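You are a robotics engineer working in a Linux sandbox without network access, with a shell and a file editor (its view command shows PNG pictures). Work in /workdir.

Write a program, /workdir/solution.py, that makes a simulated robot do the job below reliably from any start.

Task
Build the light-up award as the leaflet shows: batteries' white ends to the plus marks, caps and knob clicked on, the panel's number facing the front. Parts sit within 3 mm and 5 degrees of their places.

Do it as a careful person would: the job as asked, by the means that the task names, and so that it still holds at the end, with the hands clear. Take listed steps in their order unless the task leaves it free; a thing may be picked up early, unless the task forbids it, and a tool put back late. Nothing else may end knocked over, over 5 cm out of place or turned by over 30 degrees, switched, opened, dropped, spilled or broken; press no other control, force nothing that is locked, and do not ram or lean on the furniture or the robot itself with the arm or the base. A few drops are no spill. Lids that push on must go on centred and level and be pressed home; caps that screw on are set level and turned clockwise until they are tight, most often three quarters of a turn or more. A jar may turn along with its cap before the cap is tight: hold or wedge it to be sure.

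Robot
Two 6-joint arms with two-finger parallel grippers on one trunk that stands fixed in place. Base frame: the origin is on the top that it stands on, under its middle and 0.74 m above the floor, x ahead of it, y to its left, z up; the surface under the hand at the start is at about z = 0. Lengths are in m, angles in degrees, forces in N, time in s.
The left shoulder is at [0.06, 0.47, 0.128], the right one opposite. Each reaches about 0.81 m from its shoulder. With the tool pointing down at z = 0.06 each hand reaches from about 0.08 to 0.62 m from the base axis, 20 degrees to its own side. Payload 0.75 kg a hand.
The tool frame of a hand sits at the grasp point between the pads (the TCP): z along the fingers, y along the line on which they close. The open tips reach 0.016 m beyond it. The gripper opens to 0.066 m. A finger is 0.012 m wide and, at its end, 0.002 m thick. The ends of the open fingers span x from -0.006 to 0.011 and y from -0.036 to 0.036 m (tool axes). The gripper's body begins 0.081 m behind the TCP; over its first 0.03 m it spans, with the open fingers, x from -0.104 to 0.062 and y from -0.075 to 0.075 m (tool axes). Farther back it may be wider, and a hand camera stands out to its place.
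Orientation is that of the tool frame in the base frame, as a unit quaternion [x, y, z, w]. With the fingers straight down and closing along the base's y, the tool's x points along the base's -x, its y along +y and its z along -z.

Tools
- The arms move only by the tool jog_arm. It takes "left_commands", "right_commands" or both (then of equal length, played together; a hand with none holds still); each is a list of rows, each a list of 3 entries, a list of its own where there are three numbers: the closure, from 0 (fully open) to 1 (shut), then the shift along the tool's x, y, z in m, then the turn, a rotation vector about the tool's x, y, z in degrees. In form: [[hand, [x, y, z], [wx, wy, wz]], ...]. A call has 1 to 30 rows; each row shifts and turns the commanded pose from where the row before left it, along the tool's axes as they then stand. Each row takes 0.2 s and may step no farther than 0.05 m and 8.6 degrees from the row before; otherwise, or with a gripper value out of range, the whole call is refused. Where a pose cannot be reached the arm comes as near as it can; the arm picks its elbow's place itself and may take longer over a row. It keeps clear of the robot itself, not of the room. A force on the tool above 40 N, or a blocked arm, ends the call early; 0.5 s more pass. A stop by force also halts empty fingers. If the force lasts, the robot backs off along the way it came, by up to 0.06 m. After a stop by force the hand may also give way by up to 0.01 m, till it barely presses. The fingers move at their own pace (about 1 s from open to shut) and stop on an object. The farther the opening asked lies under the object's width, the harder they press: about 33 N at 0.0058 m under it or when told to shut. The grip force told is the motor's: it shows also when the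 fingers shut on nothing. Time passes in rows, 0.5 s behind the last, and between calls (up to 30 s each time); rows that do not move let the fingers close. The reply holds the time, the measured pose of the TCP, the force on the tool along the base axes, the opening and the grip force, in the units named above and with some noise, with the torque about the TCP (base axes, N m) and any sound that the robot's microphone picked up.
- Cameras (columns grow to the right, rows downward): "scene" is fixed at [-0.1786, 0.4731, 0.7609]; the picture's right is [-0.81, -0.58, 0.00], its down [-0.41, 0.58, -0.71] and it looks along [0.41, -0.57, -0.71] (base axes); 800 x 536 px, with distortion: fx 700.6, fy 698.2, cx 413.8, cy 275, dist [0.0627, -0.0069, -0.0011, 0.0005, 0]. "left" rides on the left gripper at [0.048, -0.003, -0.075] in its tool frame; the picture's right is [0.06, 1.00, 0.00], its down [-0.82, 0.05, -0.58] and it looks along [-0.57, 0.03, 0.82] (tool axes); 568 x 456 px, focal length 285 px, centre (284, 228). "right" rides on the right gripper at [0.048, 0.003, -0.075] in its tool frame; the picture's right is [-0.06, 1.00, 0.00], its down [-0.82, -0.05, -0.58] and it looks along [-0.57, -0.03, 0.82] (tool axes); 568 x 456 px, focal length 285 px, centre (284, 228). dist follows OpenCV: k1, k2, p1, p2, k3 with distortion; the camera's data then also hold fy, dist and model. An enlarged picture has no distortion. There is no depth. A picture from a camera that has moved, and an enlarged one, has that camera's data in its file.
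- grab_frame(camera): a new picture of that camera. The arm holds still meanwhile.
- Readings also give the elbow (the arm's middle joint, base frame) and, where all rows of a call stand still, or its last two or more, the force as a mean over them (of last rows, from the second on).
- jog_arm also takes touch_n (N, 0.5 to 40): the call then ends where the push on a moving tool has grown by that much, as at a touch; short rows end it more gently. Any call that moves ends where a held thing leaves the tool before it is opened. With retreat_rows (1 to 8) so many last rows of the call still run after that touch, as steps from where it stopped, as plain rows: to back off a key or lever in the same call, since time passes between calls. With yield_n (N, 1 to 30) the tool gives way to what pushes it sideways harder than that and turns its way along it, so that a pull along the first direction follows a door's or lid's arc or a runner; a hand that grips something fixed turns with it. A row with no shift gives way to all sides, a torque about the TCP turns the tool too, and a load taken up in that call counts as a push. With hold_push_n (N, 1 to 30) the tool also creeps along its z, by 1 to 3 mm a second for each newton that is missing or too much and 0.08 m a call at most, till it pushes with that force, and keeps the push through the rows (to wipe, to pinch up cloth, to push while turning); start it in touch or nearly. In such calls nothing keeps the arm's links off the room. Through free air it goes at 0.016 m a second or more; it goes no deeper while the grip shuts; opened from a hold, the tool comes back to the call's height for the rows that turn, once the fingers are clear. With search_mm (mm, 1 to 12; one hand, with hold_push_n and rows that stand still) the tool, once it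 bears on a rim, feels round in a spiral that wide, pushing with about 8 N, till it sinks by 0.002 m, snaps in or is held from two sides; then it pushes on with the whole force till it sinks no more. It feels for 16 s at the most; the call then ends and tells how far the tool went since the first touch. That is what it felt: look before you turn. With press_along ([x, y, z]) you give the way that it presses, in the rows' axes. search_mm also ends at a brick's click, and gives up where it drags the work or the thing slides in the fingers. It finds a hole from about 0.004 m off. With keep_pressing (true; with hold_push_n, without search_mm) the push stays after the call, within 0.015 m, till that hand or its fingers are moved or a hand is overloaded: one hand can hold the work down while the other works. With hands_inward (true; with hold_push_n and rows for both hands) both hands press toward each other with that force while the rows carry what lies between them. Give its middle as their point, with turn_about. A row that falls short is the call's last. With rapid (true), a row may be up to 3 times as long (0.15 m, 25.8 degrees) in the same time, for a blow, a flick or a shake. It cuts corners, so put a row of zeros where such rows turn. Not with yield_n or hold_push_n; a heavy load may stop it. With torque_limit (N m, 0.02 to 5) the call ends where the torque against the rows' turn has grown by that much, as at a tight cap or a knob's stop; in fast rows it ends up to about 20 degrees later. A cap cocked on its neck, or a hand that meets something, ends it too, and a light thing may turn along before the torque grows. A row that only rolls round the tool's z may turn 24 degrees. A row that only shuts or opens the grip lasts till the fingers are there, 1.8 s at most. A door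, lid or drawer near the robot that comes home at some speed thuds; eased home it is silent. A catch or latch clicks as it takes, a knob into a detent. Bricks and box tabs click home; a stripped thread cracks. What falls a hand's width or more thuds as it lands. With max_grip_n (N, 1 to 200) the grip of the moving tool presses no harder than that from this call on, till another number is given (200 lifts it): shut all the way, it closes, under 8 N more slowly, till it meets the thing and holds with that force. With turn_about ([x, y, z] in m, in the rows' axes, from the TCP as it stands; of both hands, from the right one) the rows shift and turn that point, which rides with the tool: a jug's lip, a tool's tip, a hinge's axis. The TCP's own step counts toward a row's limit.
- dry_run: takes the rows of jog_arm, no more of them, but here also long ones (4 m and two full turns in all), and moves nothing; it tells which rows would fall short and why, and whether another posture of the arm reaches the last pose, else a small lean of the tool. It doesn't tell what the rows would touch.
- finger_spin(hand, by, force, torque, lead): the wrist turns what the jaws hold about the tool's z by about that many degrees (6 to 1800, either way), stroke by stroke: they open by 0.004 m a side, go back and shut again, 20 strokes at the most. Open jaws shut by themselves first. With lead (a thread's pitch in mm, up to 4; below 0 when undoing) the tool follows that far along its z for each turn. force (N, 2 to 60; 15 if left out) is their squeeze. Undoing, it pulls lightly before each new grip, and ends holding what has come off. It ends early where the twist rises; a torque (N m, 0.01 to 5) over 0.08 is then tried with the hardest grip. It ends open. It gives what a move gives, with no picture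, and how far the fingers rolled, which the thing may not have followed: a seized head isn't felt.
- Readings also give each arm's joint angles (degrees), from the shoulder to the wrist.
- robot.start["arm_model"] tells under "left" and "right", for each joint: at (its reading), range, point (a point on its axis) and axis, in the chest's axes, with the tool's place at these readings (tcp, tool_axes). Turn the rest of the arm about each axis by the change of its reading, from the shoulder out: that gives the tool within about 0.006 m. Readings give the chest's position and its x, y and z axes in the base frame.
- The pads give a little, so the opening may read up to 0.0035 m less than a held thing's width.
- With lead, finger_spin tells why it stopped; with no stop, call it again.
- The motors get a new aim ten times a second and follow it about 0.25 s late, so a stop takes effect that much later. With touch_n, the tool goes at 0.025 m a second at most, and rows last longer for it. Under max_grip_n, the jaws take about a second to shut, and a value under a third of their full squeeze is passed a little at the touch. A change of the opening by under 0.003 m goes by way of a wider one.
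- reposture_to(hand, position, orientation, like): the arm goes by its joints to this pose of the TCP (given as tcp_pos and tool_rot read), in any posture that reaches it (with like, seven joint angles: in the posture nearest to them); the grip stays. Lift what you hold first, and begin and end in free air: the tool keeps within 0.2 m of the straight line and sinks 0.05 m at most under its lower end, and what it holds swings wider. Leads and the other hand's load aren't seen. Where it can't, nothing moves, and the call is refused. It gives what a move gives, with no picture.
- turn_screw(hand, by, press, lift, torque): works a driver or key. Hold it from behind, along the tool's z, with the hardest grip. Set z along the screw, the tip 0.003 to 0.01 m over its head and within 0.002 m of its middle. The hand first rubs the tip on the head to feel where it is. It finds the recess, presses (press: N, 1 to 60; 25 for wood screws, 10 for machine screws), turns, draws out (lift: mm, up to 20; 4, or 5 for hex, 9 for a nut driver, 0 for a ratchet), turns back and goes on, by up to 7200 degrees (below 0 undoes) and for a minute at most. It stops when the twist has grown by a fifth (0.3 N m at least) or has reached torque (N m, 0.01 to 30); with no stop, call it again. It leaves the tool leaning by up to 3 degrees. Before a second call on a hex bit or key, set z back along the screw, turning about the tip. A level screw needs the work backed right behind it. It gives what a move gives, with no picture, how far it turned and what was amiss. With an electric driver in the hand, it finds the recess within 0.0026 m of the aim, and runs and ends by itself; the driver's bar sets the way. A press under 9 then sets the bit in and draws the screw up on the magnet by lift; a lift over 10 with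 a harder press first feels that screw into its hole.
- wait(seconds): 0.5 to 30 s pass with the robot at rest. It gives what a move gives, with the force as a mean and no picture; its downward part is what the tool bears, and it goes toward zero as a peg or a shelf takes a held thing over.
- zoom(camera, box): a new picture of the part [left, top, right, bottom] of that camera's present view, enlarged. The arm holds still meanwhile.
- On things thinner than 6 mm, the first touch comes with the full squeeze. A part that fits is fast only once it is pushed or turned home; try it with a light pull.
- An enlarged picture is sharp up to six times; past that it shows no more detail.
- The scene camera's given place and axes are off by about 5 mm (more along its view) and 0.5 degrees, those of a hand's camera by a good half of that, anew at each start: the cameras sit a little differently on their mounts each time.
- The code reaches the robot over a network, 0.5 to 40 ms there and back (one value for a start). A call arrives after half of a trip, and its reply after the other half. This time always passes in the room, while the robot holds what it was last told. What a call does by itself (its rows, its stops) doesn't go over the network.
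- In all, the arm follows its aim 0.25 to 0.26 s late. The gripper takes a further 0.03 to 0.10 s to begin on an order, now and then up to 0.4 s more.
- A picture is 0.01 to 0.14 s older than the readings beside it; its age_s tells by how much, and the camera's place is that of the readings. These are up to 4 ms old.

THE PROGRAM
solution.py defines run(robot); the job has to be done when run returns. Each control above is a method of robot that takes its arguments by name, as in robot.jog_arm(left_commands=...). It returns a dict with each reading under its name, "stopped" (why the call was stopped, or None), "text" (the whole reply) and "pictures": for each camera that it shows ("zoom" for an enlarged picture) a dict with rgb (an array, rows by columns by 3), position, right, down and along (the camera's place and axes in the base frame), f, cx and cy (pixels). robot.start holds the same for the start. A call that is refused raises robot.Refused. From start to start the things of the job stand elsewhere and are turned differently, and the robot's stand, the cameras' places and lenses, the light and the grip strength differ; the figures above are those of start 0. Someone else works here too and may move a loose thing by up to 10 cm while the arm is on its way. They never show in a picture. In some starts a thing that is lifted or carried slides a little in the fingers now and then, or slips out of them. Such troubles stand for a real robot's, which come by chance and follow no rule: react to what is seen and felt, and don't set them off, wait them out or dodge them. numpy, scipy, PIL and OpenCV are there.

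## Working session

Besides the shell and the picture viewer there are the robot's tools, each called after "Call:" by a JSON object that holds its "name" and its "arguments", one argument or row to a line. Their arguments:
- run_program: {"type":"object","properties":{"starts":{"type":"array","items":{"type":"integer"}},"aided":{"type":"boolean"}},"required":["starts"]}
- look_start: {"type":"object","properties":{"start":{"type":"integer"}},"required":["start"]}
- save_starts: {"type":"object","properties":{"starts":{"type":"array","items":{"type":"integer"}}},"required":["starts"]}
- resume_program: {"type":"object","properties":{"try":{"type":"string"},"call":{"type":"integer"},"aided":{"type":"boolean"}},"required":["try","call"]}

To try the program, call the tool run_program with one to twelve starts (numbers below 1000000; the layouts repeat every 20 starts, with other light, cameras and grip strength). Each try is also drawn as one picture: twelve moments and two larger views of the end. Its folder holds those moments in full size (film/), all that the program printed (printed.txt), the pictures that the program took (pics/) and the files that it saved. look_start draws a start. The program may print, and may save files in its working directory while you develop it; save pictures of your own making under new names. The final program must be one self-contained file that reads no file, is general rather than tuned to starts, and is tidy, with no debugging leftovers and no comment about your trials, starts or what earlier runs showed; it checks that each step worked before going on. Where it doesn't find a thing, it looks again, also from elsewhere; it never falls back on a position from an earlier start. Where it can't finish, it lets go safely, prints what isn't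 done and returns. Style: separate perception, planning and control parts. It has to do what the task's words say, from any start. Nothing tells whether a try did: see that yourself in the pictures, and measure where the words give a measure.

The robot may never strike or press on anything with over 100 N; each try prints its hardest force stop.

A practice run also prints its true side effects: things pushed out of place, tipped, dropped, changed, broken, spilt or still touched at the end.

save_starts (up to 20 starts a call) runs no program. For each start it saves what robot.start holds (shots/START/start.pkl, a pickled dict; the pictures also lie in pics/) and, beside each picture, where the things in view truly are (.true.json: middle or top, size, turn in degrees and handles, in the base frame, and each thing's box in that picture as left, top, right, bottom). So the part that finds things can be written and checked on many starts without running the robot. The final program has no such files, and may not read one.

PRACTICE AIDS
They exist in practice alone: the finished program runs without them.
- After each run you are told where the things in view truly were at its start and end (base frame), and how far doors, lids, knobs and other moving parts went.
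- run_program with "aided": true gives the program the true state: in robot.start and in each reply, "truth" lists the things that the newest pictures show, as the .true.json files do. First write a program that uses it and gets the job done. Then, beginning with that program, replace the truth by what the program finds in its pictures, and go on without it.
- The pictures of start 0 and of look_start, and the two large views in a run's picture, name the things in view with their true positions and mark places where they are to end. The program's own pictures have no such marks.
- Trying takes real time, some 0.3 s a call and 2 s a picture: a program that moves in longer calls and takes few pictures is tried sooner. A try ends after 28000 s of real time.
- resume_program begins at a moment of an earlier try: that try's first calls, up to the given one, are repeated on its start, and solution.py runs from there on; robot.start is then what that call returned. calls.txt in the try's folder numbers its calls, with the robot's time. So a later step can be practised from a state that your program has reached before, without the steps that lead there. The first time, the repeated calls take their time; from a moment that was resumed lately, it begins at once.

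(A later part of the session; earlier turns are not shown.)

```bash
cd /workdir/dev; sed -n 1,200p /workdir/runs/039_start208/log.txt | cut -c1-170 | sed -n 20,140p; cat t102.py
```

```text
[32]     r follow [ 363.6 -383.3  325.5] b -8.2 w 66.1
[34]     r follow [ 364.2 -171.3  319.8] b -6.8 w 66.1
[36]     r follow [ 320.7 -169.8  305.7] b -3.7 w 66.1
[38]     r follow [ 246.4 -172.2  295.9] b -4.8 w 66.1
[40]     r follow [ 179.  -171.9  286.7] b -5.6 w 66.1
[41] cal 5 rms 0.64 [357.12   3.47  15.  ]
[42]     r follow [ 175.5 -166.5  287.6] b -7.9 w 66.1
[43]     r open_to [ 175.5 -166.5  287.8] b -7.9 w 66.1
[44]     r follow [ 302.9 -102.9  201.6] b -1.9 w 66.1
[46]     r follow [335.4 -24.  189. ] b -6.9 w 66.1
[47] cal 7 rms 0.69 [357.97   4.77  15.  ]
[48]     r follow [334.9 -21.5 185. ] b -4.3 w 66.1
[49]     r open_to [334.9 -21.4 185. ] b -5.2 w 66.1
[50]     r follow [302.2   3.1 227.3] b -7.5 w 66.1
[52]     r follow [293.6 -35.1 184. ] b -2.1 w 66.1
[54]     r follow [ 378.4 -146.2  185.3] b -4.5 w 66.1
[56]     r follow [252.4 -21.  232.1] b -6.4 w 66.1
[58]     r follow [318.2 -97.4 207.6] b -2.4 w 66.1
[59] cal 12 rms 0.65 [358.45   4.59  15.  ]
[60]     r follow [ 267.1 -469.7  282.8] b -8.5 w 66.1
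[61]     l follow [263.8 474.8 285.5] b -8.3 w 66.1
[62]     l open_to [263.7 474.8 285.4] b -7.8 w 66.1
[64]     l follow [270.   44.5 192.6] b -4.6 w 66.1
[66]     l follow [318.2  96.9 218.9] b -3.1 w 66.1
[67] cal 14 rms 0.85 [359.32   3.76  15.  ]
[68]     l follow [314.6  94.3 218.5] b -3.7 w 66.1
[69]     l open_to [315.   94.6 218.7] b -5.6 w 66.1
[70]     l follow [251.7  41.7 197.1] b -1.3 w 66.1
[72]     l follow [332.9  73.5 184.5] b -3.7 w 66.1
[74]     l follow [278.8 -14.9 227.5] b -5.7 w 66.1
[76]     l follow [298.   48.8 225.8] b -2.3 w 66.1
[78]     l follow [311.9  31.1 213.4] b -6.2 w 66.1
[79] cal 19 rms 1.02 [358.87   3.25  15.  ]
[79]   fit#1 rod sup 0.62 n 151 d [ 1.5 -0.3  0.1  0.   0.  -0. ] sd [0.3  0.44 1.75]
[79]   glow 0.000
[79]   fit#2 rod sup 0.64 n 187 d [ 3.3 -2.5 -1.6 -0.5 -1.   0.1] sd [0.5  0.75 1.9 ]
[79]   glow 0.000
[79]   fit#3 rod sup 0.98 n 127 d [ 0.6 -1.7  2.9  0.6  1.   0.3] sd [0.27 0.98 2.69]
[79]   glow 0.001
[79]   fit#4 rod sup 0.68 n 78 d [ 2.2 -2.8  0.7  0.1  0.4  0.2] sd [0.52 0.85 2.86]
[79]   fit#5 rod sup 0.74 n 43 d [ 2.4 -2.3 -0.6 -0.1  0.1 -0.1] sd [2.26 4.57 2.6 ]
[80]     l follow [260.9 236.9 102.2] b -7.0 w 66.1
[81]   fit#6 rod sup 0.92 n 167 d [-2.8  2.7 -5.8  0.7  0.5  0.2] sd [0.69 0.37 0.68]
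[81]   glow 0.000
[81]   glow 0.006
[83]     l follow [ 82.1 265.3  72.9] b -8.1 w 66.1
[84]   fit#7 rod sup 0.54 n 177 d [6.6 2.5 1.2 0.6 0.8 0. ] sd [0.32 0.17 0.29]
[84]   glow 0.000
[84]   glow 0.169
[84] at leaflet [579.  42.   0.]
[84] at LED bar [189. 237.   7.]
[84] at battery [231. 139.  22.]
[84] at battery [538. 149.  22.]
[84] at cover [ 432. -310.   21.]
[84] at cap [282. -96.  15.]
[84] at cap [ 295. -238.   15.]
[84] at knob [ 295. -307.   15.]
[84] at panel [491. 255.  15.]
[84] INSTALL LED bar [18.  0.  6.] cpu 21
[84] PICK LED bar left STOP tilt 0 cost 4.1 [189.49 237.35   7.  ]
[85]     l open_to [ 82.8 265.6  71.9] b -9.3 w 25.9
[87]     l follow [181.6 233.6  65.6] b -2.9 w 25.9
[88]   fit#8 bar sup 0.92 n 135 d [ 1.1 -1.2  0.   2.6  2.9  0.3] sd [0.35 0.62 0.07]
[88]   UP 0.06
[89]     l follow [181.7 233.3  44.1] b -7.8 w 25.9
[90]     l follow [183.3 231.5  29.3] b -2.4 w 25.9
[90]   aimed [-0.79 -0.99 -1.51 -0.74 -0.28 -0.  ]
[91]     l sink [182.8 232.3  25.7] b -4.9 w 25.9
[92]     l shut [182.7 232.3  25.7] b -1.1 w 15.0
[93] NEWKEY stopped in row 5 (left hand) the held thing left the tool; the commanded pose is now the measured one
[93] STOPPED stopped in row 5 (left hand): the held thing left the tool; the commanded pose is now the measured one
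[93] SETBACK the left arm stopped: stopped in row 5 (left hand): the held thing left the tool; the commanded pose is now the measured one
[94]     l still_holds [182.4 232.2  51.8] b -7.3 w 0.0 part [-165.6  234.    18. ]
[95]     l open_to [182.  231.9  51.8] b -6.9 w 25.9
[95] INSTALL LED bar [18.  0.  6.] cpu 22
[95] SEARCH LED bar
[96]     l follow [181.7 232.1  83.1] b -11.0 w 25.9
[97]     l open_to [182.3 231.5  84.3] b -10.9 w 66.1
[99]     l follow [198.  350.8 198.4] b -11.2 w 66.1
[102]     l follow [104.7 209.2 193.8] b -7.3 w 66.1
[105]     l follow [286.3 239.2 186.3] b -6.6 w 66.1
[107]     l follow [189.2 240.7 217.8] b -5.6 w 66.1
[108]   fit#9 rod sup 0.74 n 172 d [ 0.1 -0.6  4.7 -0.2 -0.7 -0.1] sd [0.18 0.99 2.66]
[108]   glow 0.003
[108]   fit#10 rod sup 0.54 n 188 d [ 0.5 -4.3 -0.2 -0.1  0.2 -0.5] sd [0.63 0.73 1.53]
[108]   glow 0.001
[108]   fit#11 rod sup 0.85 n 177 d [-0.2 -7.   1.1  0.6  1.   0.2] sd [0.52 0.23 0.79]
[108]   glow 0.000
[108]   glow 0.001
[108]   fit#12 rod sup 0.56 n 188 d [ 0.7 -8.3 -1.1 -0.1 -0.2 -0. ] sd [0.62 1.33 1.85]
[108]   glow 0.001
[109]     l follow [262.6 241.4  99.8] b -7.0 w 66.1
[110]   fit#13 rod sup 0.94 n 160 d [-5.4 -2.1 -5.9  0.6  0.4  0.1] sd [0.71 0.33 0.67]
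[110]   glow 0.000
[110]   glow 0.006
[112]     l follow [ 83.6 268.5  71.5] b -8.3 w 66.1
[113]   fit#14 rod sup 0.55 n 177 d [ 4.1 -3.7  0.9  0.7  0.5  0.1] sd [0.47 0.23 0.42]
[113]   glow 0.000
[113]   glow 0.170
[113] FOUND LED bar [191.36 241.19   7.  ] up 0.00
[113] PICK LED bar left STOP tilt 0 cost 4.1 [191.36 241.19   7.  ]
[114]     l open_to [ 84.  268.8  70.7] b -10.0 w 25.9
[116]     l follow [182.4 237.8  64.1] b -3.0 w 25.9
[117]   fit#15 bar sup 0.94 n 137 d [ 0.1 -3.9 -0.1  0.1  2.4  0.3] sd [0.34 0.26 0.03]
[117]   UP 0.04
[118]     l follow [183.1 234.1  44.1] b -2.8 w 25.9
[119]     l follow [182.6 233.2  28.3] b -2.6 w 25.9
[119]   aimed [ 0.53 -0.45 -0.58 -0.63 -0.4   0.15]
[120]     l sink [182.5 233.1  27.1] b -2.5 w 25.9
[121]     l sink [182.2 234.   24.9] b -4.4 w 25.9
[122]     l shut [182.1 234.1  24.8] b -2.5 w 15.0
[123]     l follow [182.5 235.4  50. ] b -11.8 w 15.0 part [-165.1  237.1   17. ]
[124]   fit#16 bar sup 0.78 n 116 d [-1.7 -2.8  0.1  3.2  0.1 -0. ] sd [0.46 0.51 0.08]
[125]   fit#17 bar sup 0.78 n 118 d [-0.4  0.4  0.6 -0.2  0.5 -0. ] sd [0.43 0.24 0.08]
[125]   hold [-3.25 -7.41 17.54] up [ 0.17 57.28]
[125] SETDOWN
[126]     l follow [285.3 288.8  63. ] b -4.1 w 15.0 part [-62.  291.7  31.7]
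[127]     l follow [285.1 289.4  45.3] b -3.7 w 15.0 part [-62.2 292.4  14.1]
[128]     l correct [285.8 287.6  44.1] b -8.2 w 15.0 part [-61.4 290.1  12.8]
[128]   aimed [-0.19  0.61  0.84  0.07 -0.17  0.13]
[129]     l push_down [285.8 287.3  43.4] b -7.4 w 15.0 part [-61.3 289.7  12. ]
exec(open('ld.py').read())
import sys
ims=[]
for n in map(int,sys.argv[2:]):
    d=lfit(sys.argv[1],n);v=d['view']
    im=overlay(v,[(SH[d['shape']],d['place'])],d['blockers']);cv2.putText(im,str(n),(5,25),0,.8,(0,0,255),2);ims.append(im)
mont(ims,3)
```

```bash
cd /workdir/dev; cat s12_kinds.py; grep -n "BAR\|ROD\|LED" s11_parts.py
```

```text
def at(x=0, y=0, z=0, rotation=None):
    return pose(np.array([x, y, z]) * MM, rotation)


class Kind:
    """A kind of thing: its drawing, its look from above as (paint, outline) patches, the yaws at which that look is
    sought, the poses in which the thing rests on the ground under it, and the ways in which it may lie wrongly."""

    def __init__(self, name, shape, patches, yaws, rests, falls=()):
        self.name, self.shape, self.patches, self.rests, self.falls = name, shape, patches, rests, falls
        self.lies = rests[:1] + [fall.rest for fall in falls]
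        self.yaws = np.array(yaws) * DEG
        corners = shape.corners()
        self.middle, self.size = (corners.min(axis=0) + corners.max(axis=0)) / 2, np.ptp(corners, axis=0)
        self.radius = np.linalg.norm(corners - self.middle, axis=1).max()


class Part(Kind):
    """A kind of part of the kit.

    twins: the turns that leave the part as it is; seats: where it belongs, in the base's frame; lead_in: how far above
    its seat it first meets it; play: how far off it still goes in there, along x and y (mm) and about x, y and z
    (degrees); push: the force that sends it home; clicks: whether it is heard to snap in."""

    def __init__(self, *look, grips, twins, seats, lead_in, play, push, clicks=False, falls=()):
        super().__init__(*look, falls)
        self.grips = sorted(grips, key=lambda grip: grip.cost)
        self.twins, self.seats, self.lead_in = twins, seats, lead_in * MM
        self.play, self.push, self.clicks = play, push, clicks
        self.skin = self.shape.skin(8 * MM)
        self.foot, self.top = (np.r_[self.middle[:2], end(self.skin[:, 2])] for end in (min, max))


# The tool's pose in the part's frame as the jaws close, and once the part lies flat against them; the part's width
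# there; the openings for taking it and for letting it go; and how much the grip is to be avoided.
Grip = collections.namedtuple('Grip', 'closing holding width taking leaving cost')


def pinches(width, depth, along=0, centre=(0, 0), yaw=90, gap=14, cost=0.0, leans=(0,)):
    """Grips from above with the fingertips at a depth and some way toward the camera. They are tilted about the line on
    which the jaws close; leaning them sideways as well makes for a shallower grip."""
    grips = []
    for side, lean, tilt in itertools.product((0, 180), leans, (0, -10, 10, -20, 20, -28, 28, -35, 35, -42, 42)):
        height = depth + 5 * abs(math.sin(tilt * DEG)) + 0.42 * (width + gap) * abs(math.sin(lean * DEG))
        tips = at(*centre, height, rot_z((yaw + side) * DEG) @ DOWN)
        tools = [tips @ at(along, rotation=rot_x(angle * DEG) @ rot_y(tilt * DEG)) @ pose(-FINGERTIPS)
                 for angle in (lean, 0)]
        grips.append(Grip(*tools, width * MM, (width + gap) * MM, (width + 0.6 * gap) * MM,
                          cost + (tilt / 20) ** 2 + abs(lean) / 2.5))
    return grips


class Fall:
    """A wrong way to lie: the part's pose on the ground, the roll about y (degrees) that takes it past its tipping
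    point toward upright, and the grips for that, which are given in the ground's frame."""

    def __init__(self, rest, roll, grips):
        self.rest, self.tipped = rest, at(rotation=rot_y(-roll * DEG)) @ rest
        grips = [grip._replace(closing=inverse(rest) @ grip.closing, holding=inverse(rest) @ grip.holding)
                 for grip in grips]
        slants = [angle_between((self.tipped @ grip.holding)[:3, 2], -Z_AXIS) / DEG for grip in grips]
        self.grips = sorted((grip._replace(cost=grip.cost + (slant / 40) ** 4) for grip, slant in zip(grips, slants)),
                            key=lambda grip: grip.cost)


def bar_fall(rest, width, height):
    """The bar is taken by its upper edge, and rolled as far as the gripper's body stays clear of the board."""
    grips = pinches(width, height - 10, 10, gap=10, leans=(-22, 22))
    for along in (10, 30, -25, 48):
        grips += pinches(width, height - 6, along, gap=10, cost=(along / 40) ** 2)
    return Fall(rest, 56, grips)


def round_falls(radius, height):
    """A round part on its side or on its top is turned about the line on which the jaws close."""
    return [Fall(at(-height / 2, 0, radius, rot_y(90 * DEG)), 62, pinches(2 * radius, radius - 6, yaw=0, gap=10)),
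            Fall(at(0, 0, height, rot_y(180 * DEG)), 80, pinches(2 * radius, height / 2 - 4, yaw=0, gap=10))]


AS_IT_IS, HALF_TURN = at(), at(rotation=rot_z(math.pi))
ANY_YAW = [at(rotation=rot_z(yaw * DEG)) for yaw in range(0, 360, 15)]
BAR_ON_ITS_SIDE, BAR_UPSIDE_DOWN = at(-8, 0, 7, rot_y(90 * DEG)), at(0, 0, 16, rot_y(180 * DEG))

BASE_KIND = Kind('base', BASE, [('walnut', rectangle(-51, 51, -95, 95))], range(0, 180, 5), [AS_IT_IS, HALF_TURN])
LEAFLET = Kind('leaflet', draw_leaflet(), [('paper', rectangle(4, 14, -210, 210))], range(-30, 31, 2), [AS_IT_IS])
STAND = Kind('stand', draw_stand(), [], [0], [AS_IT_IS])
ROD = Kind('LED bar', draw_rod(), [('white', rectangle(-7, 7, -60, 60))], range(0, 180, 6), [AS_IT_IS])
BAR = Part('LED bar', draw_bar(), [], [0], [AS_IT_IS],
           grips=pinches(14, 4, 12) + pinches(14, 4, 32, cost=0.5) + pinches(14, 4, -25, cost=2)
           + pinches(14, 4, 48, cost=2) + pinches(14, 3, 12, leans=(-12, 12, -22, 22)),
           twins=[AS_IT_IS, HALF_TURN], seats=[at(18, 0, FLOOR)], lead_in=6.5, play=(1, 1, 3, 5, 1), push=10,
           falls=[bar_fall(BAR_ON_ITS_SIDE, 16, 14), bar_fall(BAR_UPSIDE_DOWN, 14, 16)])
BATTERY = Part('battery', draw_battery(), [('teal', rectangle(-7, 7, -9, 25)), ('white', rectangle(-7, 7, -24, -9))],
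               range(0, 360, 12), [at(z=7.25)],
               grips=pinches(14.5, -4.5) + pinches(50.5, -4.5, yaw=0, cost=1) + pinches(14.5, -4.5, 15, cost=1)
               + pinches(14.5, -4.5, -15, cost=1) + pinches(14.5, -5, leans=(-12, 12))
               + pinches(14.5, -5, 15, cost=1, leans=(-12, 12)) + pinches(14.5, -5, -15, cost=1, leans=(-12, 12)),
               twins=[AS_IT_IS], seats=[at(-18, 27.5, 17.25), at(-18, -27.5, 17.25)], lead_in=10.5,
               play=(1, 1.1, 5, 6, 3), push=14, clicks=True)
COVER = Part('cover', draw_cover(), [('pine', rectangle(-51, 51, -95, 95))], range(0, 180, 5),
             [at(z=6), at(z=6) @ HALF_TURN],
             grips=pinches(24, 10.5, centre=(18, 0)), twins=[AS_IT_IS], seats=[at(z=RIM)], lead_in=16,
             play=(1, 1, 3, 4, 0.7), push=12)
CAP = Part('cap', draw_cap(), [('brass', circle(0, 0, 9.5))], [0], [AS_IT_IS],
           grips=pinches(19, 3.5), twins=ANY_YAW, seats=[at(*post, 36) for post in POSTS], lead_in=8,
           play=(0.7, 0.7, 5, 5, 15), push=18, clicks=True, falls=round_falls(9.5, 14))
KNOB = Part('knob', draw_knob(), [('dark', circle(0, 0, 11.4))], [0], [AS_IT_IS],
            grips=pinches(22.8, 5), twins=ANY_YAW, seats=[at(*SHAFT, 37)], lead_in=8,
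            play=(0.7, 0.7, 5, 5, 15), push=18, clicks=True, falls=round_falls(11.4, 16.2))
PANEL = Part('panel', draw_panel(), [], [0], [AS_IT_IS],
             grips=pinches(6, 85, gap=30), twins=[AS_IT_IS], seats=[at(18, 0, 22)], lead_in=28,
             play=(0.55, 0.85, 4, 4, 0.7), push=7)
ORDER = (BAR, BATTERY, COVER, CAP, KNOB, PANEL)


class Thing:
    """Something on the table: its place, whether that is sure, and its seat in the base's frame once it is built in."""

    def __init__(self, kind):
        self.kind, self.place, self.sure, self.seat = kind, None, False, None

    def covers(self, point):
        """Whether a point lies within the thing's outline, as seen from above."""
        level = np.r_[point[:2], apply(self.place, self.kind.middle)[2]]
        return (np.abs(apply(inverse(self.place), level) - self.kind.middle) < self.kind.size / 2 + 2 * MM).all()


class Bench:
    """All that is known of the table."""

    def __init__(self):
        self.base, self.leaflet = Thing(BASE_KIND), Thing(LEAFLET)
        self.parts = [Thing(kind) for kind in ORDER for _ in kind.seats]
        self.casts = {}

    def of_kind(self, kind):
        return [thing for thing in self.parts if thing.kind is kind]

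    def open_seats(self):
        """The kind and the number of each seat that is still empty, in the leaflet's order."""
        filled = [thing.seat[:3, 3] for thing in self.parts if thing.seat is not None]
        return [(kind, index) for kind in ORDER for index, seat in enumerate(kind.seats)
                if not any(np.allclose(seat[:3, 3], position, atol=1 * MM) for position in filled)]

    @property
    def covered(self):
        return self.of_kind(COVER)[0].seat is not None

    def placed(self, but=()):
        """The shapes of all known things, each with its pose."""
        return [(thing.kind.shape, thing.place) for thing in [self.base, self.leaflet] + self.parts
                if thing.place is not None and thing not in but]

    def solids(self, but=()):
        board = [] if self.base.place is None else [(BOARD_SHAPE, self.base.place)]
        return [(TABLE, AS_IT_IS), (TRUNK, AS_IT_IS)] + board + self.placed(but)

    def screens(self):
        """What is left out of the pictures when things are sought."""
        return [(TRUNK, AS_IT_IS)] + ([] if self.leaflet.place is None else [(LEAFLET.shape, self.leaflet.place)])

    def ground(self, flat):
        """The height of the table, the board or the base at each point."""
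        if self.base.place is None:
            return np.full(flat.shape[:-1], BOARD_TOP)
        x, y = np.moveaxis((flat - self.base.place[:2, 3]) @ self.base.place[:2, :2], -1, 0) / MM
        on_board = (x > BOARD[0] - BRINK) & (x < BOARD[1] + BRINK) & (y > BOARD[2] - BRINK) & (y < BOARD[3] + BRINK)
        on_base = (np.abs(x) < 51) & (np.abs(y) < 95)
        return BOARD_TOP * on_board + (RIM + 8 if self.covered else 2 * FLOOR) * MM * on_base

    def grounded(self, kind, place):
        """A roughly measured pose, set level on the ground; the cover may lean on a rail and is left as it is."""
        if kind is COVER:
            return place
        rest = max(kind.lies, key=lambda rest: rest[2, :3] @ place[2, :3])
        flat = (place @ inverse(rest))[:2, 3]
        ground = self.ground(flat) if kind is not LEAFLET else 0.0
        return pose([*flat, ground], rot_z(heading(place[:3, 1]) - math.pi / 2)) @ rest
7:    for y in np.arange(-3.5, 4) * LED_PITCH:
8:        shape.ring(rectangle(-2, 2, y - 2, y + 2), LED_LEVEL, weight=1.5)
```

```bash
cd /workdir/dev; cat s32_grasp.py
```

```text
# ======================================================================================================================
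# Planning: which hand takes a part, and how
# ======================================================================================================================

HOVER = 0.04                    # the height above a grasp from which the hand looks at a part
SIGHTING_HEIGHT = 0.025         # the height above a seat's rim from which a held part is measured against it
DETOUR_COST = 2.0

# Start and goal are poses of the part; a handling that is not final ends at a stop on the board.
Handling = collections.namedtuple('Handling', 'arm grip start goal cost final', defaults=[False])


def strain(mover, tool):
    """How awkward it is to come down to a tool pose; infinite where it cannot be done."""
    postures = [mover.arm.reach(raised(tool, height), 2 * DEG) for height in (0, 4 * MM, HOVER / 2, HOVER + 0.01)]
    if any(joints is None for joints in postures) or mover.clearance(postures[0], 1 * MM) < 1 * MM:
        return math.inf
    gap = HORIZON
    for joints in postures[1:]:
        gap = mover.clearance(joints, gap)
    return (3.5 * MM / max(gap, 1e-6)) ** 4 + (6 * DEG / min(mover.arm.leeway(joints) for joints in postures)) ** 2


def easiest(mover, places, tool):
    """The least strain with which the tool can take a pose on a part at one of some places, and that place."""
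    return min(((strain(mover, place @ tool), place) for place in places), key=lambda option: option[0],
               default=(math.inf, None))


def plan_handling(arms, obstacles, grips, starts, goals, bound=20.0):
    """The easiest way to bring a part from one of some poses to one of some others in one go, or None.
    The arms come each with a surcharge for using it."""
    best = None
    for grip, arm in itertools.product(grips, arms):
        cost = grip.cost + arms[arm]
        if cost >= bound:
            continue
        taking, start = easiest(Mover(arm, obstacles, grip.taking), starts, grip.closing)
        if cost + taking < bound:
            leaving, goal = easiest(Mover(arm, obstacles, grip.leaving), goals, grip.holding)
            if cost + taking + leaving < bound:
                bound = cost + taking + leaving
                best = Handling(arm, grip, start, goal, bound)
    return best


def free_spots(bench, thing, count):
    """Frames on the board, at various yaws, where a thing could lie with room around it; near to the base first."""
    around = Obstacles(bench.solids(but=[thing]), above=BOARD_TOP + 1 * MM)
    grid = sorted(itertools.product((-105, -55, 0, 55, 105), range(-300, 301, 50)), key=lambda spot: math.hypot(*spot))
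    centres = [bench.base.place @ at(*spot) for spot in grid]
    roomy = [centre for centre in centres if around.gap(raised(centre, 3 * MM)[None, :3, 3]) > 0.03]
    spots = [centre @ yaw for centre in roomy for yaw in ANY_YAW[::3]]
    skins = [apply(spot @ thing.kind.rests[0], thing.kind.skin) for spot in spots]
    return [spot for spot, skin in zip(spots, skins)
            if around.gap(skin) > 0.015 and bench.ground(skin[:, :2]).all()][:count]


def plan_toppling(arms, bench, thing):
    """A handling that takes a fallen part and sets it down rolled past its tipping point."""
    kind = thing.kind
    fall = max(kind.falls, key=lambda fall: fall.rest[2, :3] @ thing.place[2, :3])
    tipped = raised(fall.tipped, 4 * MM - apply(fall.tipped, kind.skin)[:, 2].min())
    return plan_handling(arms, Obstacles(bench.solids(but=[thing])), fall.grips,
                         [thing.place @ twin for twin in kind.twins],
                         [spot @ tipped for spot in free_spots(bench, thing, 160)], bound=30.0)


def plan_way(arms, bench, thing, seat):
    """The first handling on a part's easiest way to a seat, or None."""
    kind, obstacles = thing.kind, Obstacles(bench.solids(but=[thing]))
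    if kind.falls and thing.place[2, 2] < 0.7:
        return plan_toppling(arms, bench, thing)

    def between(start, goal, bound):
        return plan_handling(arms, obstacles, kind.grips, [start @ twin for twin in kind.twins],
                             [goal @ twin for twin in kind.twins], bound)

    direct = between(thing.place, seat, 20.0)
    best, bound = (direct._replace(final=True), direct.cost) if direct else (None, 20.0)
    for spot in free_spots(bench, thing, 80) if kind is not PANEL else ():
        stop = spot @ kind.rests[0]
        onward = between(stop, seat, min(bound - DETOUR_COST - 1, 3 + max(arms.values())))
        first = onward and between(thing.place, stop, bound - DETOUR_COST - onward.cost)
        if first:
            best = first._replace(cost=first.cost + onward.cost + DETOUR_COST)
            bound = best.cost - 0.2
    return best
```

```bash
cd /workdir/dev; sed -n 1,400p /workdir/runs/039_start208/log.txt | cut -c1-170 | sed -n 140,330p | grep -v "follow\|open_to\|correct"; sed -n 1,25p s11_parts.py
```

```text
[129]     l push_down [285.8 287.3  43.4] b -7.4 w 15.0 part [-61.3 289.7  12. ]
[130]     l push_down [285.9 286.4  42.7] b -5.7 w 15.0 part [-61.1 288.7  11.4]
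[131]     l push_down [286.1 285.6  41.7] b -4.2 w 15.0 part [-61.  287.7  10.4]
[132]     l push_down [286.2 284.9  40.1] b -3.5 w 15.0 part [-60.8 286.9   8.7]
[133]     l push_down [286.4 285.2  37.7] b -1.9 w 15.0 part [-60.6 287.3   6.3]
[134]     l push_down [287.1 285.   36.7] b 4.3 w 15.0 part [-59.8 287.    5.4]
[135]     l ease_off [287.2 285.   36.8] b -0.5 w 15.0 part [-59.6 287.1   5.6]
[137] INSTALL LED bar [18.  0.  6.] cpu 23
[137] SEARCH LED bar
[147]   fit#18 rod sup 0.85 n 177 d [ 2.1 -1.3  0.8  1.1 -0.3 -0.1] sd [0.39 0.25 1.03]
[147]   glow 0.000
[147]   fit#19 rod sup 0.88 n 185 d [ 3.2 -3.   8.7  0.5 -0.4 -0.1] sd [0.14 0.49 2.08]
[147]   glow 0.001
[147]   fit#20 rod sup 0.54 n 176 d [ 3.5 -4.8 -3.6 -0.4  0.7 -0.3] sd [0.4  0.28 1.16]
[147]   glow 0.000
[147]   fit#21 rod sup 0.90 n 188 d [1.  1.5 2.9 1.2 0.2 0.1] sd [0.62 1.07 1.6 ]
[147]   glow 0.001
[149]   fit#22 rod sup 0.93 n 177 d [ 2.4 -1.4  1.4 -0.9  0.8 -0. ] sd [0.36 0.19 0.31]
[149]   glow 0.000
[149]   glow 0.001
[152]   fit#23 rod sup 0.87 n 166 d [ 9.  13.2 15.5 -2.6  2.5 -0.3] sd [0.81 0.44 0.81]
[152]   glow 0.001
[152]   glow 0.004
[154]   fit#24 rod sup 0.67 n 133 d [ 2.8 -1.6 -0.8  1.   1.2 -0.3] sd [0.25 0.12 0.47]
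[154]   glow 0.000
[154] FOUND LED bar [303.   296.15  31.  ] up -1.00
[154] PICK LED bar left STOP tilt 0 cost 5.6 [303.   296.15  31.  ]
[157]   fit#25 bar sup 0.61 n 49 d [ 3.3  0.   0.1 -0.3 -0.2 -1.2] sd [0.11 1.35 0.4 ]
[157]   UP -1.00
[159]   aimed [ 0.82  0.29  0.83 -0.1  -0.53  0.  ]
[160]     l sink [301.2 300.3  43.3] b -3.5 w 23.4
[161]     l sink [300.3 301.3  40.9] b -5.4 w 23.4
[162]     l shut [300.2 301.2  40.9] b -2.8 w 15.0
[164]   fit#26 bar sup 0.63 n 49 d [-0.8  0.6  0.9  0.   0.1  1. ] sd [0.06 1.43 0.56]
[165]   fit#27 bar sup 0.97 n 47 d [-7.6  7.9  9.   0.5  0.5  1. ] sd [0.05 1.73 0.54]
[165]   hold [3.08 0.39 0.82] up [0.02 0.01]
[165] SETDOWN
[167]   aimed [ 1.39  1.32  0.04  0.33 -1.17 -0.15]
[168]     l push_down [359.8 315.9  39.1] b 6.4 w 15.0 part [  0.9 312.2  23.3]
[169]     l ease_off [359.9 315.9  39.3] b 3.7 w 15.0 part [  1.  312.2  23.5]
[171] INSTALL LED bar [18.  0.  6.] cpu 25
[171] SEARCH LED bar
[181]   fit#28 rod sup 0.86 n 185 d [ 3.3 -0.9 10.8 -0.1  0.1 -0.4] sd [0.14 0.21 2.02]
[181]   glow 0.000
[181]   fit#29 rod sup 0.77 n 188 d [ 1.1  0.2  0.4  1.9 -0.4 -0.6] sd [0.25 0.22 1.04]
[181]   glow 0.001
[181]   fit#30 rod sup 0.78 n 177 d [ 1.8 -5.6 -2.5  0.3 -0.1 -0.3] sd [0.66 0.27 1.07]
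[181]   glow 0.001
[181]   glow 0.044
[181] FOUND LED bar [366.79 288.07  22.  ] up 0.00
[181] PICK LED bar left STOP tilt 0 cost 7.1 [366.79 288.07  22.  ]
[184]   fit#31 bar sup 0.79 n 136 d [ 1.3 -0.   0.4  3.2 -0.6 -0.3] sd [0.33 0.09 0.03]
[184]   UP 0.06
[186]   aimed [ 0.6  -0.51 -0.5  -0.22 -0.61 -0.05]
[187]     l sink [361.2 295.2  42.3] b -2.5 w 25.9
[188]     l sink [360.8 295.2  40.8] b -4.1 w 25.9
[189]     l shut [360.1 295.7  40.1] b -4.7 w 15.0
[191]   fit#32 bar sup 0.83 n 116 d [-2.8  0.5  1.   1.2 -1.5 -0.2] sd [0.42 0.26 0.08]
[191]   hold [-5.03 -7.35 16.31] up [-0.1  57.28]
[191] SETDOWN
[194]   aimed [-0.6   0.57  0.28 -0.08 -0.    0.14]
[195]     l push_down [285.1 288.9  42.6] b -6.8 w 15.0 part [-61.2 289.3  12.1]
[196]     l push_down [285.3 288.3  42. ] b -6.0 w 15.0 part [-61.  288.6  11.5]
[197]     l push_down [285.8 287.4  41. ] b -4.2 w 15.0 part [-60.5 287.5  10.5]
[198]     l push_down [285.6 287.3  38.4] b -3.9 w 15.0 part [-60.7 287.4   8. ]
[199]     l push_down [286.2 287.4  36.4] b -1.5 w 15.0 part [-60.1 287.6   5.9]
[200]     l push_down [286.7 287.3  36. ] b 3.4 w 15.0 part [-59.4 287.5   5.6]
[201]     l push_down [287.2 286.9  35.8] b 11.1 w 15.0 part [-58.8 287.1   5.4]
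[202]     l ease_off [287.6 286.9  36.1] b 0.7 w 15.0 part [-58.4 287.1   5.8]
[204] INSTALL LED bar [18.  0.  6.] cpu 25
[204] SEARCH LED bar
[215]   fit#33 rod sup 0.65 n 177 d [-1.1 -1.1  0.5  0.5 -0.5  0. ] sd [0.3  0.22 0.82]
[215]   glow 0.001
[215]   fit#34 rod sup 0.58 n 177 d [ 0.1 -0.8  0.9  0.1 -0.1  0. ] sd [0.14 0.29 1.12]
[215]   glow 0.000
[215]   fit#35 rod sup 0.80 n 188 d [-2.3 -2.   0.8  0.9  0.   0.2] sd [0.42 0.52 1.44]
[215]   glow 0.001
[215]   fit#36 rod sup 0.95 n 188 d [-1.  -0.2  0.8  0.8 -0.8 -0.1] sd [0.64 0.2  1.08]
[215]   glow 0.000
[215]   glow 0.000
[217]   fit#37 rod sup 0.94 n 177 d [-1.9 -2.4  1.9 -1.1  0.8 -0. ] sd [0.33 0.19 0.29]
[217]   glow 0.000
[217]   glow 0.002
[220]   fit#38 rod sup 0.92 n 158 d [ 5.3 11.6 14.7 -2.9  3.  -0.2] sd [0.88 0.42 0.85]
[220]   glow 0.000
[220]   glow 0.008
[222]   fit#39 rod sup 0.57 n 133 d [-1.2 -2.2 -0.8  1.3  1.1 -0. ] sd [0.25 0.13 0.48]
[222]   glow 0.000
[222] FOUND LED bar [307.88 296.69  31.  ] up -1.00
[222] PICK LED bar left STOP tilt 0 cost 8.6 [307.88 296.69  31.  ]
[225]   fit#40 bar sup 0.66 n 48 d [-0.7 -1.3  0.3  0.2  0.3  0.2] sd [0.07 1.23 0.38]
[225]   UP -1.00
[228]   aimed [ 0.19  0.58  0.48  0.09  0.26 -0.14]
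[229]     l sink [302.1 299.2  43.3] b -4.2 w 24.1
[230]     l sink [301.7 299.8  41.5] b -3.8 w 24.1
[231]     l shut [301.6 299.7  41. ] b -5.1 w 15.0
[233]   fit#41 bar sup 0.74 n 49 d [ 0.5 -0.5  4.2  3.   3.3 -0.2] sd [0.06 1.44 0.52]
[234]   fit#42 bar sup 0.96 n 46 d [-7.9  7.6  8.4  0.2  0.1  0.2] sd [0.05 1.72 0.54]
[234]   hold [3.96 0.33 1.41] up [0.26 0.03]
[234] SETDOWN
[237]   aimed [-1.02  0.23  0.7   0.05 -0.1  -0.01]
[238]     l push_down [362.8 317.3  38.6] b 3.3 w 15.0 part [  3.  313.   22.5]
[239]     l push_down [363.2 317.4  38.7] b 10.6 w 15.0 part [  3.5 313.1  22.6]
[240]     l ease_off [364.  317.3  39.8] b 0.5 w 15.0 part [  4.2 312.9  23.7]
[242] INSTALL LED bar [18.  0.  6.] cpu 27
[242] SEARCH LED bar
[252]   fit#43 rod sup 0.91 n 188 d [-2.6  1.3 -3.5 -0.6 -0.9 -0.3] sd [0.47 1.01 1.48]
[252]   glow 0.001
[252]   fit#44 rod sup 0.87 n 188 d [-3.7  0.1 -1.1  0.2 -0.4 -0.3] sd [0.62 0.78 1.35]
[252]   glow 0.000
[252]   fit#45 rod sup 0.90 n 188 d [-3.3 -1.1 -0.7 -0.1 -0.6 -0.2] sd [0.67 0.72 1.27]
[252]   glow 0.001
[252]   glow 0.036
[252] FOUND LED bar [375.67 285.78  22.  ] up 0.00
[252] PICK LED bar left STOP tilt 0 cost 10.2 [375.67 285.78  22.  ]
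[255]   fit#46 bar sup 0.94 n 145 d [-3.7  1.5  0.4  5.3  0.8 -0.2] sd [0.36 0.1  0.06]
[255]   UP 0.09
[257]   aimed [-0.57 -0.21  0.14 -0.59 -0.31 -0.02]
[258]     l sink [379.3 293.6  41.7] b -3.0 w 25.5
[259]     l sink [379.1 293.7  41.4] b -2.8 w 25.5
[260]     l shut [378.9 293.9  40.6] b -3.1 w 15.0
[262]   fit#47 bar sup 0.87 n 121 d [ 2.8  0.1  0.9  0.4  1.2 -0.3] sd [0.51 0.69 0.08]
[262]   hold [-4.2   7.86 16.65] up [  0.39 -57.29]
[262] SETDOWN


def draw_bar():
    shape = Shape(2)
    shape.prism(rectangle(-6.85, 6.85, -59.8, 59.8), 0.4, 13.8, weight=0.8, foot=0.5)
    shape.prism(rectangle(-5.4, 5.4, -58, 58), 14, 15.6, weight=0.25, foot=0)
    for y in np.arange(-3.5, 4) * LED_PITCH:
        shape.ring(rectangle(-2, 2, y - 2, y + 2), LED_LEVEL, weight=1.5)
    return shape


def draw_rod():
    """The bar's outline, whichever way up it lies."""
    shape = Shape(2)
    shape.prism(rectangle(-7.3, 7.3, -59.8, 59.8), 0.3, 14.8, foot=0.5)
    return shape


def draw_battery():
    """Its white end, with the nub, points toward -y."""
    shape, lying = Shape(1.2), rot_x(math.pi / 2)
    shape.lathe([(6.7, -25.25), (7.2, -24.75), (7.25, 8.6), (7.25, 23.25), (6.75, 23.75)], (0, 2, 4), frame=lying)
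    shape.lathe([(2.7, 23.75), (2.7, 25.25)], (1,), weights=(0.5, 0.5), frame=lying, sides=12)
    return shape
```

```bash
cd /workdir/dev; cat s20_fit.py; cat ld.py
```

```text
# ======================================================================================================================
# Perception: pictures, and fitting a shape's edges to them
# ======================================================================================================================

PIXEL_MIDDLE = 0.5
TONE_FLOOR = 25         # added to all tones, so that the grain of dark parts makes no contrast
FAINT_EDGE = 0.06


class View:
    """A picture without distortion, and the pose of its camera (x right, y down, z along the view)."""

    def __init__(self, rgb, camera, focal, centre, valid=None, riders=(), source='scene'):
        self.rgb, self.camera, self.focal, self.centre = rgb, camera, focal, np.asarray(centre, float)
        self.source = source
        self.size = np.array(rgb.shape[1::-1])
        self.valid = np.ones(rgb.shape[:2], bool) if valid is None else valid
        self.riders = list(riders)       # shapes that stand in the way, placed in the camera's frame
        self.tones = cv2.GaussianBlur(rgb.astype(np.float32) + TONE_FLOOR, (0, 0), 0.7)

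    @classmethod
    def of(cls, picture, camera=None):
        if camera is None:
            camera = camera_pose(picture)
        rgb, centre = picture['rgb'], np.array([picture['cx'], picture['cy']]) - PIXEL_MIDDLE
        if picture.get('dist') is not None:
            lens = np.array([[picture['f'], 0, centre[0]], [0, picture.get('fy', picture['f']), centre[1]], [0, 0, 1]])
            square = lens.copy()
            square[1, 1] = picture['f']
            rgb = cv2.undistort(rgb, lens, np.asarray(picture['dist'], float), None, square)
        return cls(rgb, camera, picture['f'], centre)

    @property
    def eye(self):
        return self.camera[:3, 3]

    def add_riders(self, riders):
        self.riders = self.riders + riders
        covered = np.zeros(self.valid.shape, np.uint8)
        for shape, place in riders:
            for solid in shape.solids:
                points = solid.ahead_of(place, 3 * MM)
                if len(points) > 2:
                    pixels = np.clip(self.centre + self.focal * points[:, :2] / points[:, 2:], -2e4, 2e4)
                    cv2.fillConvexPoly(covered, cv2.convexHull(pixels.astype(np.int32)), 1)
        self.valid = self.valid & (cv2.dilate(covered, np.ones((5, 5), np.uint8)) == 0)

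    def without(self, placed):
        """The same view with the placed shapes masked out."""
        view = copy.copy(self)
        view.add_riders([(shape, inverse(self.camera) @ place) for shape, place in placed])
        return view

    def hidden(self, points, blockers=()):
        """Which points lie behind the riders or the given placed shapes."""
        hidden = np.zeros(len(points), bool)
        for shape, place in [(shape, self.camera @ place) for shape, place in self.riders] + list(blockers):
            local = inverse(place)
            eye, local_points = apply(local, self.eye), apply(local, points)
            for solid in shape.solids:
                hidden |= solid.hides(eye, local_points, 0.4 * MM)
        return hidden

    def project(self, points):
        local = apply(inverse(self.camera), points)
        return self.centre + self.focal * local[..., :2] / np.maximum(local[..., 2:], 1e-4)

    def rays(self, pixels):
        flat = (np.asarray(pixels, float) - self.centre) / self.focal
        return unit(np.concatenate([flat, np.ones_like(flat[..., :1])], axis=-1)) @ self.camera[:3, :3].T

    def on_level(self, pixels, height):
        rays = self.rays(pixels)
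        return self.eye + rays * (height - self.eye[2]) / np.minimum(rays[..., 2:], -1e-3)

    def frames(self, pixels, border=2):
        return ((pixels >= border) & (pixels <= self.size - 1 - border)).all(axis=-1)

    def share_shown(self, points):
        return self.shows(self.project(points)).mean()

    def shows(self, pixels, border=2):
        column, row = np.moveaxis(np.clip(pixels, 0, self.size - 1).round().astype(int), -1, 0)
        return self.frames(pixels, border) & self.valid[row, column]

    def pixel_size(self, point):
        return max((point - self.eye) @ self.camera[:3, 2], 1 * MM) / self.focal

    def coarser(self, point, pixel_size):
        """The picture scaled down until a pixel covers about that much at a point."""
        factor = round(pixel_size / self.pixel_size(point))
        if factor < 2:
            return self
        columns, rows = self.size // factor
        rgb = cv2.resize(self.rgb[:rows * factor, :columns * factor], (columns, rows), interpolation=cv2.INTER_AREA)
        return View(rgb, self.camera, self.focal / factor, (self.centre + 0.5) / factor - 0.5,
                    self.valid[::factor, ::factor][:rows, :columns], self.riders, self.source)

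    def sample(self, pixels, image=None):
        pixels = np.asarray(pixels, np.float32)
        grid = pixels.reshape(-1, pixels.shape[-2], 2)
        found = cv2.remap(self.tones if image is None else image, grid, None, cv2.INTER_LINEAR,
                          borderMode=cv2.BORDER_REPLICATE)
        return found.reshape(pixels.shape[:-1] + (-1,))

    def aimed_at(self, point, pixel_size, half):
        """The picture as a camera at the same place would take it, looking straight at a point."""
        ray = point - self.eye
        camera = pose(self.eye, turn_onto(self.camera[:3, 2], ray) @ self.camera[:3, :3])
        focal = np.linalg.norm(ray) / pixel_size
        grid = np.moveaxis(np.mgrid[-half:half + 1, -half:half + 1][::-1], 0, -1) / focal
        pixels = self.project(apply(camera, np.concatenate([grid, np.ones_like(grid[..., :1])], axis=-1)))
        shrink = self.focal / focal
        source = cv2.GaussianBlur(self.rgb, (0, 0), 0.4 * shrink) if shrink > 1.5 else self.rgb
        return View(self.sample(pixels, source), camera, focal, (half, half), self.shows(pixels, 1))


def camera_pose(picture):
    axes = np.c_[picture['right'], picture['down'], picture['along']]
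    return pose(picture['position'], Rotation.from_matrix(axes).as_matrix())


class EdgeSamples:
    """Points on the edges of a placed shape that a view should show, with their pixels and image normals."""

    def __init__(self, view, shape, place, blockers=(), apart=0.0):
        edges = shape.seen_edges(apply(inverse(place), view.eye))
        edges = edges[view.frames(view.project(apply(place, edges[:, :3])), 3)]
        edges = edges[~view.hidden(apply(place, edges[:, :3]), blockers)]
        pixels = view.project(apply(place, edges[:, :3]))
        along = view.project(apply(place, edges[:, :3] + 0.1 * MM * edges[:, 3:6])) - pixels
        keep = np.unique((pixels / apart).round(), axis=0, return_index=True)[1] if apart else slice(None)
        self.points, self.pixels, self.weights = edges[keep, :3], pixels[keep], edges[keep, 13]
        self.along = unit(along[keep])
        self.across = self.along[:, ::-1] * [1, -1]

    def find_edges(self, view, reach):
        """For each point: how far across the edge the picture's best edge lies (pixels), and its contrast."""
        offsets = np.arange(-reach - 2, reach + 3)
        profile = sum(view.sample((self.pixels + side * self.along)[:, None] + offsets[:, None] * self.across[:, None])
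                      for side in (-1.5, 0, 1.5)) / 3
        slope = np.linalg.norm(profile[:, 2:] - profile[:, :-2], axis=2)
        before, middle, after = slope[:, :-2], slope[:, 1:-1], slope[:, 2:]
        contrast = middle / profile[:, 2:-2].mean(axis=2)
        peaks = (middle >= before) & (middle > after) & (contrast > FAINT_EDGE)
        merit = peaks * np.sqrt(np.minimum(contrast, 0.6)) * np.exp(-(offsets[2:-2] / reach) ** 2)
        best = np.arange(len(merit)), merit.argmax(axis=1)
        fine = (before[best] - after[best]) / np.minimum(2 * (before[best] - 2 * middle[best] + after[best]), -1e-6)
        return offsets[2:-2][best[1]] + np.clip(fine, -0.5, 0.5), contrast[best] * peaks[best]

    def glare(self, view):
        """For each point: how far the picture is washed out on both sides of the edge, from 0 to 1."""
        sides = view.sample(self.pixels[:, None] + np.array([-2.5, 0, 2.5])[:, None] * self.across[:, None])
        return ramp(sides.min(axis=(1, 2)) - TONE_FLOOR, 215, 240)


# A fitted pose; the share of the edges that were found there; how many were sought; how well they pin the pose down.
Fit = collections.namedtuple('Fit', 'place support sought information')


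def looseness(shift, tilt):
    """The information matrix of a guess that is good to so many metres and radians, along its own axes."""
    return np.diag(1 / np.r_[np.broadcast_to(shift, 3), np.broadcast_to(tilt, 3)] ** 2)


def edge_rates(view, samples, place):
    """How many pixels each sample moves across its edge for a unit step of the shape, in its own axes."""
    to_camera = inverse(view.camera) @ place
    local = apply(to_camera, samples.points)
    depthward = -(samples.across * local[:, :2]).sum(axis=1) / local[:, 2]
    by_shift = (np.c_[samples.across, depthward] * view.focal / local[:, 2:]) @ to_camera[:3, :3]
    return np.c_[by_shift, np.cross(samples.points, by_shift)]


def fit_shape(views, shape, start, belief, trust, blockers=(), reaches=(6, 4, 3, 2, 2)):
    """Moves a shape from its start until its edges lie on those of the views, held softly to a believed pose."""
    place, information, found, expected = start, trust, 0.0, 0.0
    for reach in reaches:
        rates, misses, weights, expected = [np.zeros((0, 6))], [[]], [[]], 0.0
        for view in views:
            samples = EdgeSamples(view, shape, place, blockers)
            if len(samples.points):
                miss, contrast = samples.find_edges(view, reach)
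                strength = np.minimum(contrast / (3 * FAINT_EDGE), 1)
                rates.append(edge_rates(view, samples, place))
                misses.append(miss)
                weights.append(samples.weights * strength)
                expected += samples.weights @ np.maximum(strength, 1 - 0.85 * samples.glare(view))
        rates, misses, weights = np.vstack(rates), np.concatenate(misses), np.concatenate(weights)
        to_belief, step = step_between(place, belief), np.zeros(6)
        for _ in range(4):
            robust = weights / (1 + ((misses - rates @ step) / (0.4 * reach)) ** 2) ** 2
            scaled = rates * (robust / (0.5 + 0.25 * reach) ** 2)[:, None]
            information = trust + scaled.T @ rates
            step = np.linalg.solve(information, trust @ to_belief + scaled.T @ misses)
        place = stepped(place, step)
        found = weights[np.abs(misses - rates @ step) < 1.2].sum()
    return Fit(place, found / max(expected, 1.0), expected, information)


def search_shape(view, shape, guesses, reach, pixel_size, blockers=(), keep=3):
    """Slides each guessed pose over the picture, up to a reach in metres; gives the best poses with their scores."""
    corners = apply(guesses[0], shape.corners())
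    middle = corners.mean(axis=0)
    slide = int(reach / pixel_size)
    half = slide + int(1.15 * np.linalg.norm(corners - middle, axis=1).max() / pixel_size) + 4
    crop = view.aimed_at(middle, pixel_size, half)
    slopes = [cv2.Sobel(np.log(crop.tones), -1, *order, scale=0.25) for order in ((1, 0), (0, 1))]
    total = np.sqrt((slopes[0] ** 2 + slopes[1] ** 2).sum(axis=2)) + 1e-6
    usable = cv2.erode(crop.valid.astype(np.uint8), np.ones((5, 5), np.uint8)) > 0
    answers = []
    for angle in np.arange(8) * math.pi / 8:
        slope = np.linalg.norm(slopes[0] * math.cos(angle) + slopes[1] * math.sin(angle), axis=2)
        answer = cv2.GaussianBlur((slope / total) ** 8 * total ** 2 / (total ** 2 + 0.15 ** 2), (0, 0), 0.9)
        answers.append(np.pad(np.where(usable, answer, 0.1).astype(np.float32), slide))
    results = []
    sampled = [EdgeSamples(crop, shape, guess, blockers, apart=2.0) for guess in guesses]
    for guess, samples in zip(guesses, sampled):
        bins = (np.arctan2(samples.across[:, 1], samples.across[:, 0]) * 8 / math.pi).round().astype(int) % 8
        score = np.zeros((2 * slide + 1,) * 2, np.float32)
        for (column, row), index in zip(samples.pixels.round().astype(int), bins):
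            score += answers[index][row:row + 2 * slide + 1, column:column + 2 * slide + 1]
        score /= max(len(bins), 0.6 * len(sampled[0].points), 10)       # a pose that hides its edges gains nothing
        for _ in range(2):
            row, column = np.unravel_index(score.argmax(), score.shape)
            swing = turn_onto(crop.camera[:3, 2], crop.rays(crop.centre + [column - slide, row - slide]))
            results.append((float(score[row, column]), pose(view.eye, swing) @ pose(-view.eye) @ guess, guess))
            cv2.circle(score, (int(column), int(row)), 4, 0, -1)
    return sorted(results, key=lambda result: -result[0])[:keep]


def match_shape(views, shape, guesses, reach, trust, blockers=()):
    """Finds a shape near one of the guessed poses: by sliding in each view, then by a coarse and a fine fit in all."""
    middle = apply(guesses[0], shape.corners().mean(axis=0))
    sized = [(view, max(0.4 * shape.spacing * MM, view.pixel_size(middle))) for view in views]
    coarse, fine = ([view.coarser(middle, size / parts) for view, size in sized] for parts in (1, 3))
    starts = [found[1:] for view, size in sized for found in search_shape(view, shape, guesses, reach, size, blockers)]
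    fits = [(fit_shape(coarse, shape, start, guess, trust, blockers), guess)
            for start, guess in starts + [(guesses[0], guesses[0])]]
    most = max(fit.sought for fit, _ in fits)
    fit, guess = max(fits, key=lambda pair: pair[0].support * min(pair[0].sought, 0.6 * most))
    if coarse == views:
        return fit
    finer = fit_shape(fine, shape, fit.place, guess, trust, blockers, (5, 3, 3))
    return fit._replace(place=finer.place, information=finer.information)
import pickle,glob,time
for f in('s00_head','s05_kin','s10_kit','s11_parts','s12_kinds','s20_fit','s22_find','s25_cal','s30_plan'): exec(open(f'/workdir/dev/{f}.py').read())
np.set_printoptions(precision=2,suppress=True,linewidth=200)
LOGS={int(p.split('start')[1].split('/')[0]):p for p in sorted(glob.glob('/workdir/runs/00[89]_start*/log.pkl'))}
def load(n,cal=True):
    L=pickle.load(open(LOGS[n],'rb'));arms=[]
    for s,(o,m,g) in zip(('left','right'),L['arms']):
        a=Arm(s,L['start']);a.offsets,a.mount=(o,m) if cal else (np.zeros(6),g);arms.append(a)
    V=[HandView(p,arms[0 if l else 1],r,o) for l,p,r,o in L['views']]
    return L,arms,V
def overlay(view,items,blockers=(),scale=1,im=None):
    if im is None: im=cv2.resize(view.rgb[...,::-1],None,fx=scale,fy=scale,interpolation=cv2.INTER_CUBIC)
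    for k,(sh,pl) in enumerate(items):
        s=EdgeSamples(view,sh,pl,blockers)
        for u in s.pixels: cv2.circle(im,tuple((((u+.5)*scale-.5)*16).round().astype(int).tolist()),12,[(0,255,0),(255,0,255),(255,255,0),(0,0,255)][k%4],-1,cv2.LINE_AA,4)
    return im
def mont(ims,cols,sc=1,out='/tmp/m.png'):
    ims=[cv2.resize(i,None,fx=sc,fy=sc,interpolation=cv2.INTER_AREA if sc<1 else cv2.INTER_CUBIC) for i in ims]
    h=max(i.shape[0] for i in ims);w=max(i.shape[1] for i in ims);M=np.zeros(((len(ims)+cols-1)//cols*h,cols*w,3),np.uint8)
    for k,i in enumerate(ims):
        r,c=divmod(k,cols);M[r*h:r*h+i.shape[0],c*w:c*w+i.shape[1]]=i if i.ndim==3 else i[...,None]
    cv2.imwrite(out,M)
def truth_guesses(L):
    tb=[t for t in L['truth'] if t['name']=='light kit board'][0]['centre'];d=L['base'][:3,3]-[tb[0]-.02,tb[1],.015]
    out=[]
    for t in L['truth']:
        c=np.array(t['centre'])+d;y=t['yaw']*DEG+math.pi/2;n=t['name']
        if n=='led bar': out.append((n,BAR,[pose(c,rot_z(y)@rot_y(r))@pose([0,0,-.008]) for r in((0,) if t['tilt']<45 else (math.pi/2,-math.pi/2))]))
        if n=='teal battery': out.append((n,BATTERY,[pose(c,rot_z(y+r)) for r in(0,math.pi)]))
        if n=='slotted cover': out.append((n,COVER,[pose(c-[0,0,.011],rot_z(y+r)) for r in(0,math.pi)]))
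        if n=='dome cap': out.append((n,CAP,[pose(c-[0,0,.007])]))
        if n=='dimmer knob': out.append((n,KNOB,[pose(c-[0,0,.008])]))
        if n=='light base': out.append((n,BASE_KIND,[L['base']]))
        if n=='light-up award leaflet': out.append((n,LEAFLET,[pose([*c[:2],0],rot_z(y))@pose([-.0965,0,0])]))
        if n=='engraved panel': out.append(('stand',STAND,[pose([*c[:2],.015])]))
    return out
SH=dict(rod=ROD.shape,bar=BAR.shape,battery=BATTERY.shape,cover=COVER.shape,cap=CAP.shape,knob=KNOB.shape,panel=PANEL.shape,base=BASE,stand=STAND.shape,leaflet=LEAFLET.shape,hand=HAND,link=LINK,f1=FINGERS[1]);SH['f-1']=FINGERS[-1];SH.update({'pin%d'%i:p for i,p in enumerate(PIN_SHAPES)})
def lfit(run,n):
    d=pickle.load(open(f'/workdir/runs/{run}/fits/{n:03d}.pkl','rb'))
    v=View(cv2.imdecode(d['png'],1),d['camera'],d['focal'],d['centre'],source=d['source'])
    if d['tool'] is not None:
        v.tool=d['tool'];v.add_riders(fingers_at(inverse(v.camera)@v.tool,d['opening']))
    d['view']=v;d['blockers']=[(SH[s],p) for s,p in d['blockers']];return d
def crop(im,view,pts,scale,m=15):
    u=view.project(pts)*scale;a=np.maximum(u.min(0)-m*scale,0).astype(int);b=(u.max(0)+m*scale).astype(int);return im[a[1]:b[1],a[0]:b[0]]
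for f in('s32_grasp','s40_hand','s50_crew','s55_gauge','s60_job'): exec(open(f'/workdir/dev/{f}.py').read())
def lsnap(run,call):
    d=pickle.load(open(f'/workdir/runs/{run}/snap_{call}.pkl','rb'))
    class R: start=d['start']
    b=Builder(R());B=b.bench;B.casts=d['casts']
    for t,(p,s,u) in zip([B.base,B.leaflet]+B.parts,d['things'][:2]+d['things'][-8:]): t.place,t.seat,t.sure=p,s,u
    for h,(o,m,x) in zip(b.crew.hands,d['hands']): h.arm.offsets,h.arm.mount=o,m;h.__dict__.update(x)
    b.H={h[0]:h for h in pickle.load(open(f'/workdir/runs/{run}/hist.pkl','rb'))}
    return b
```

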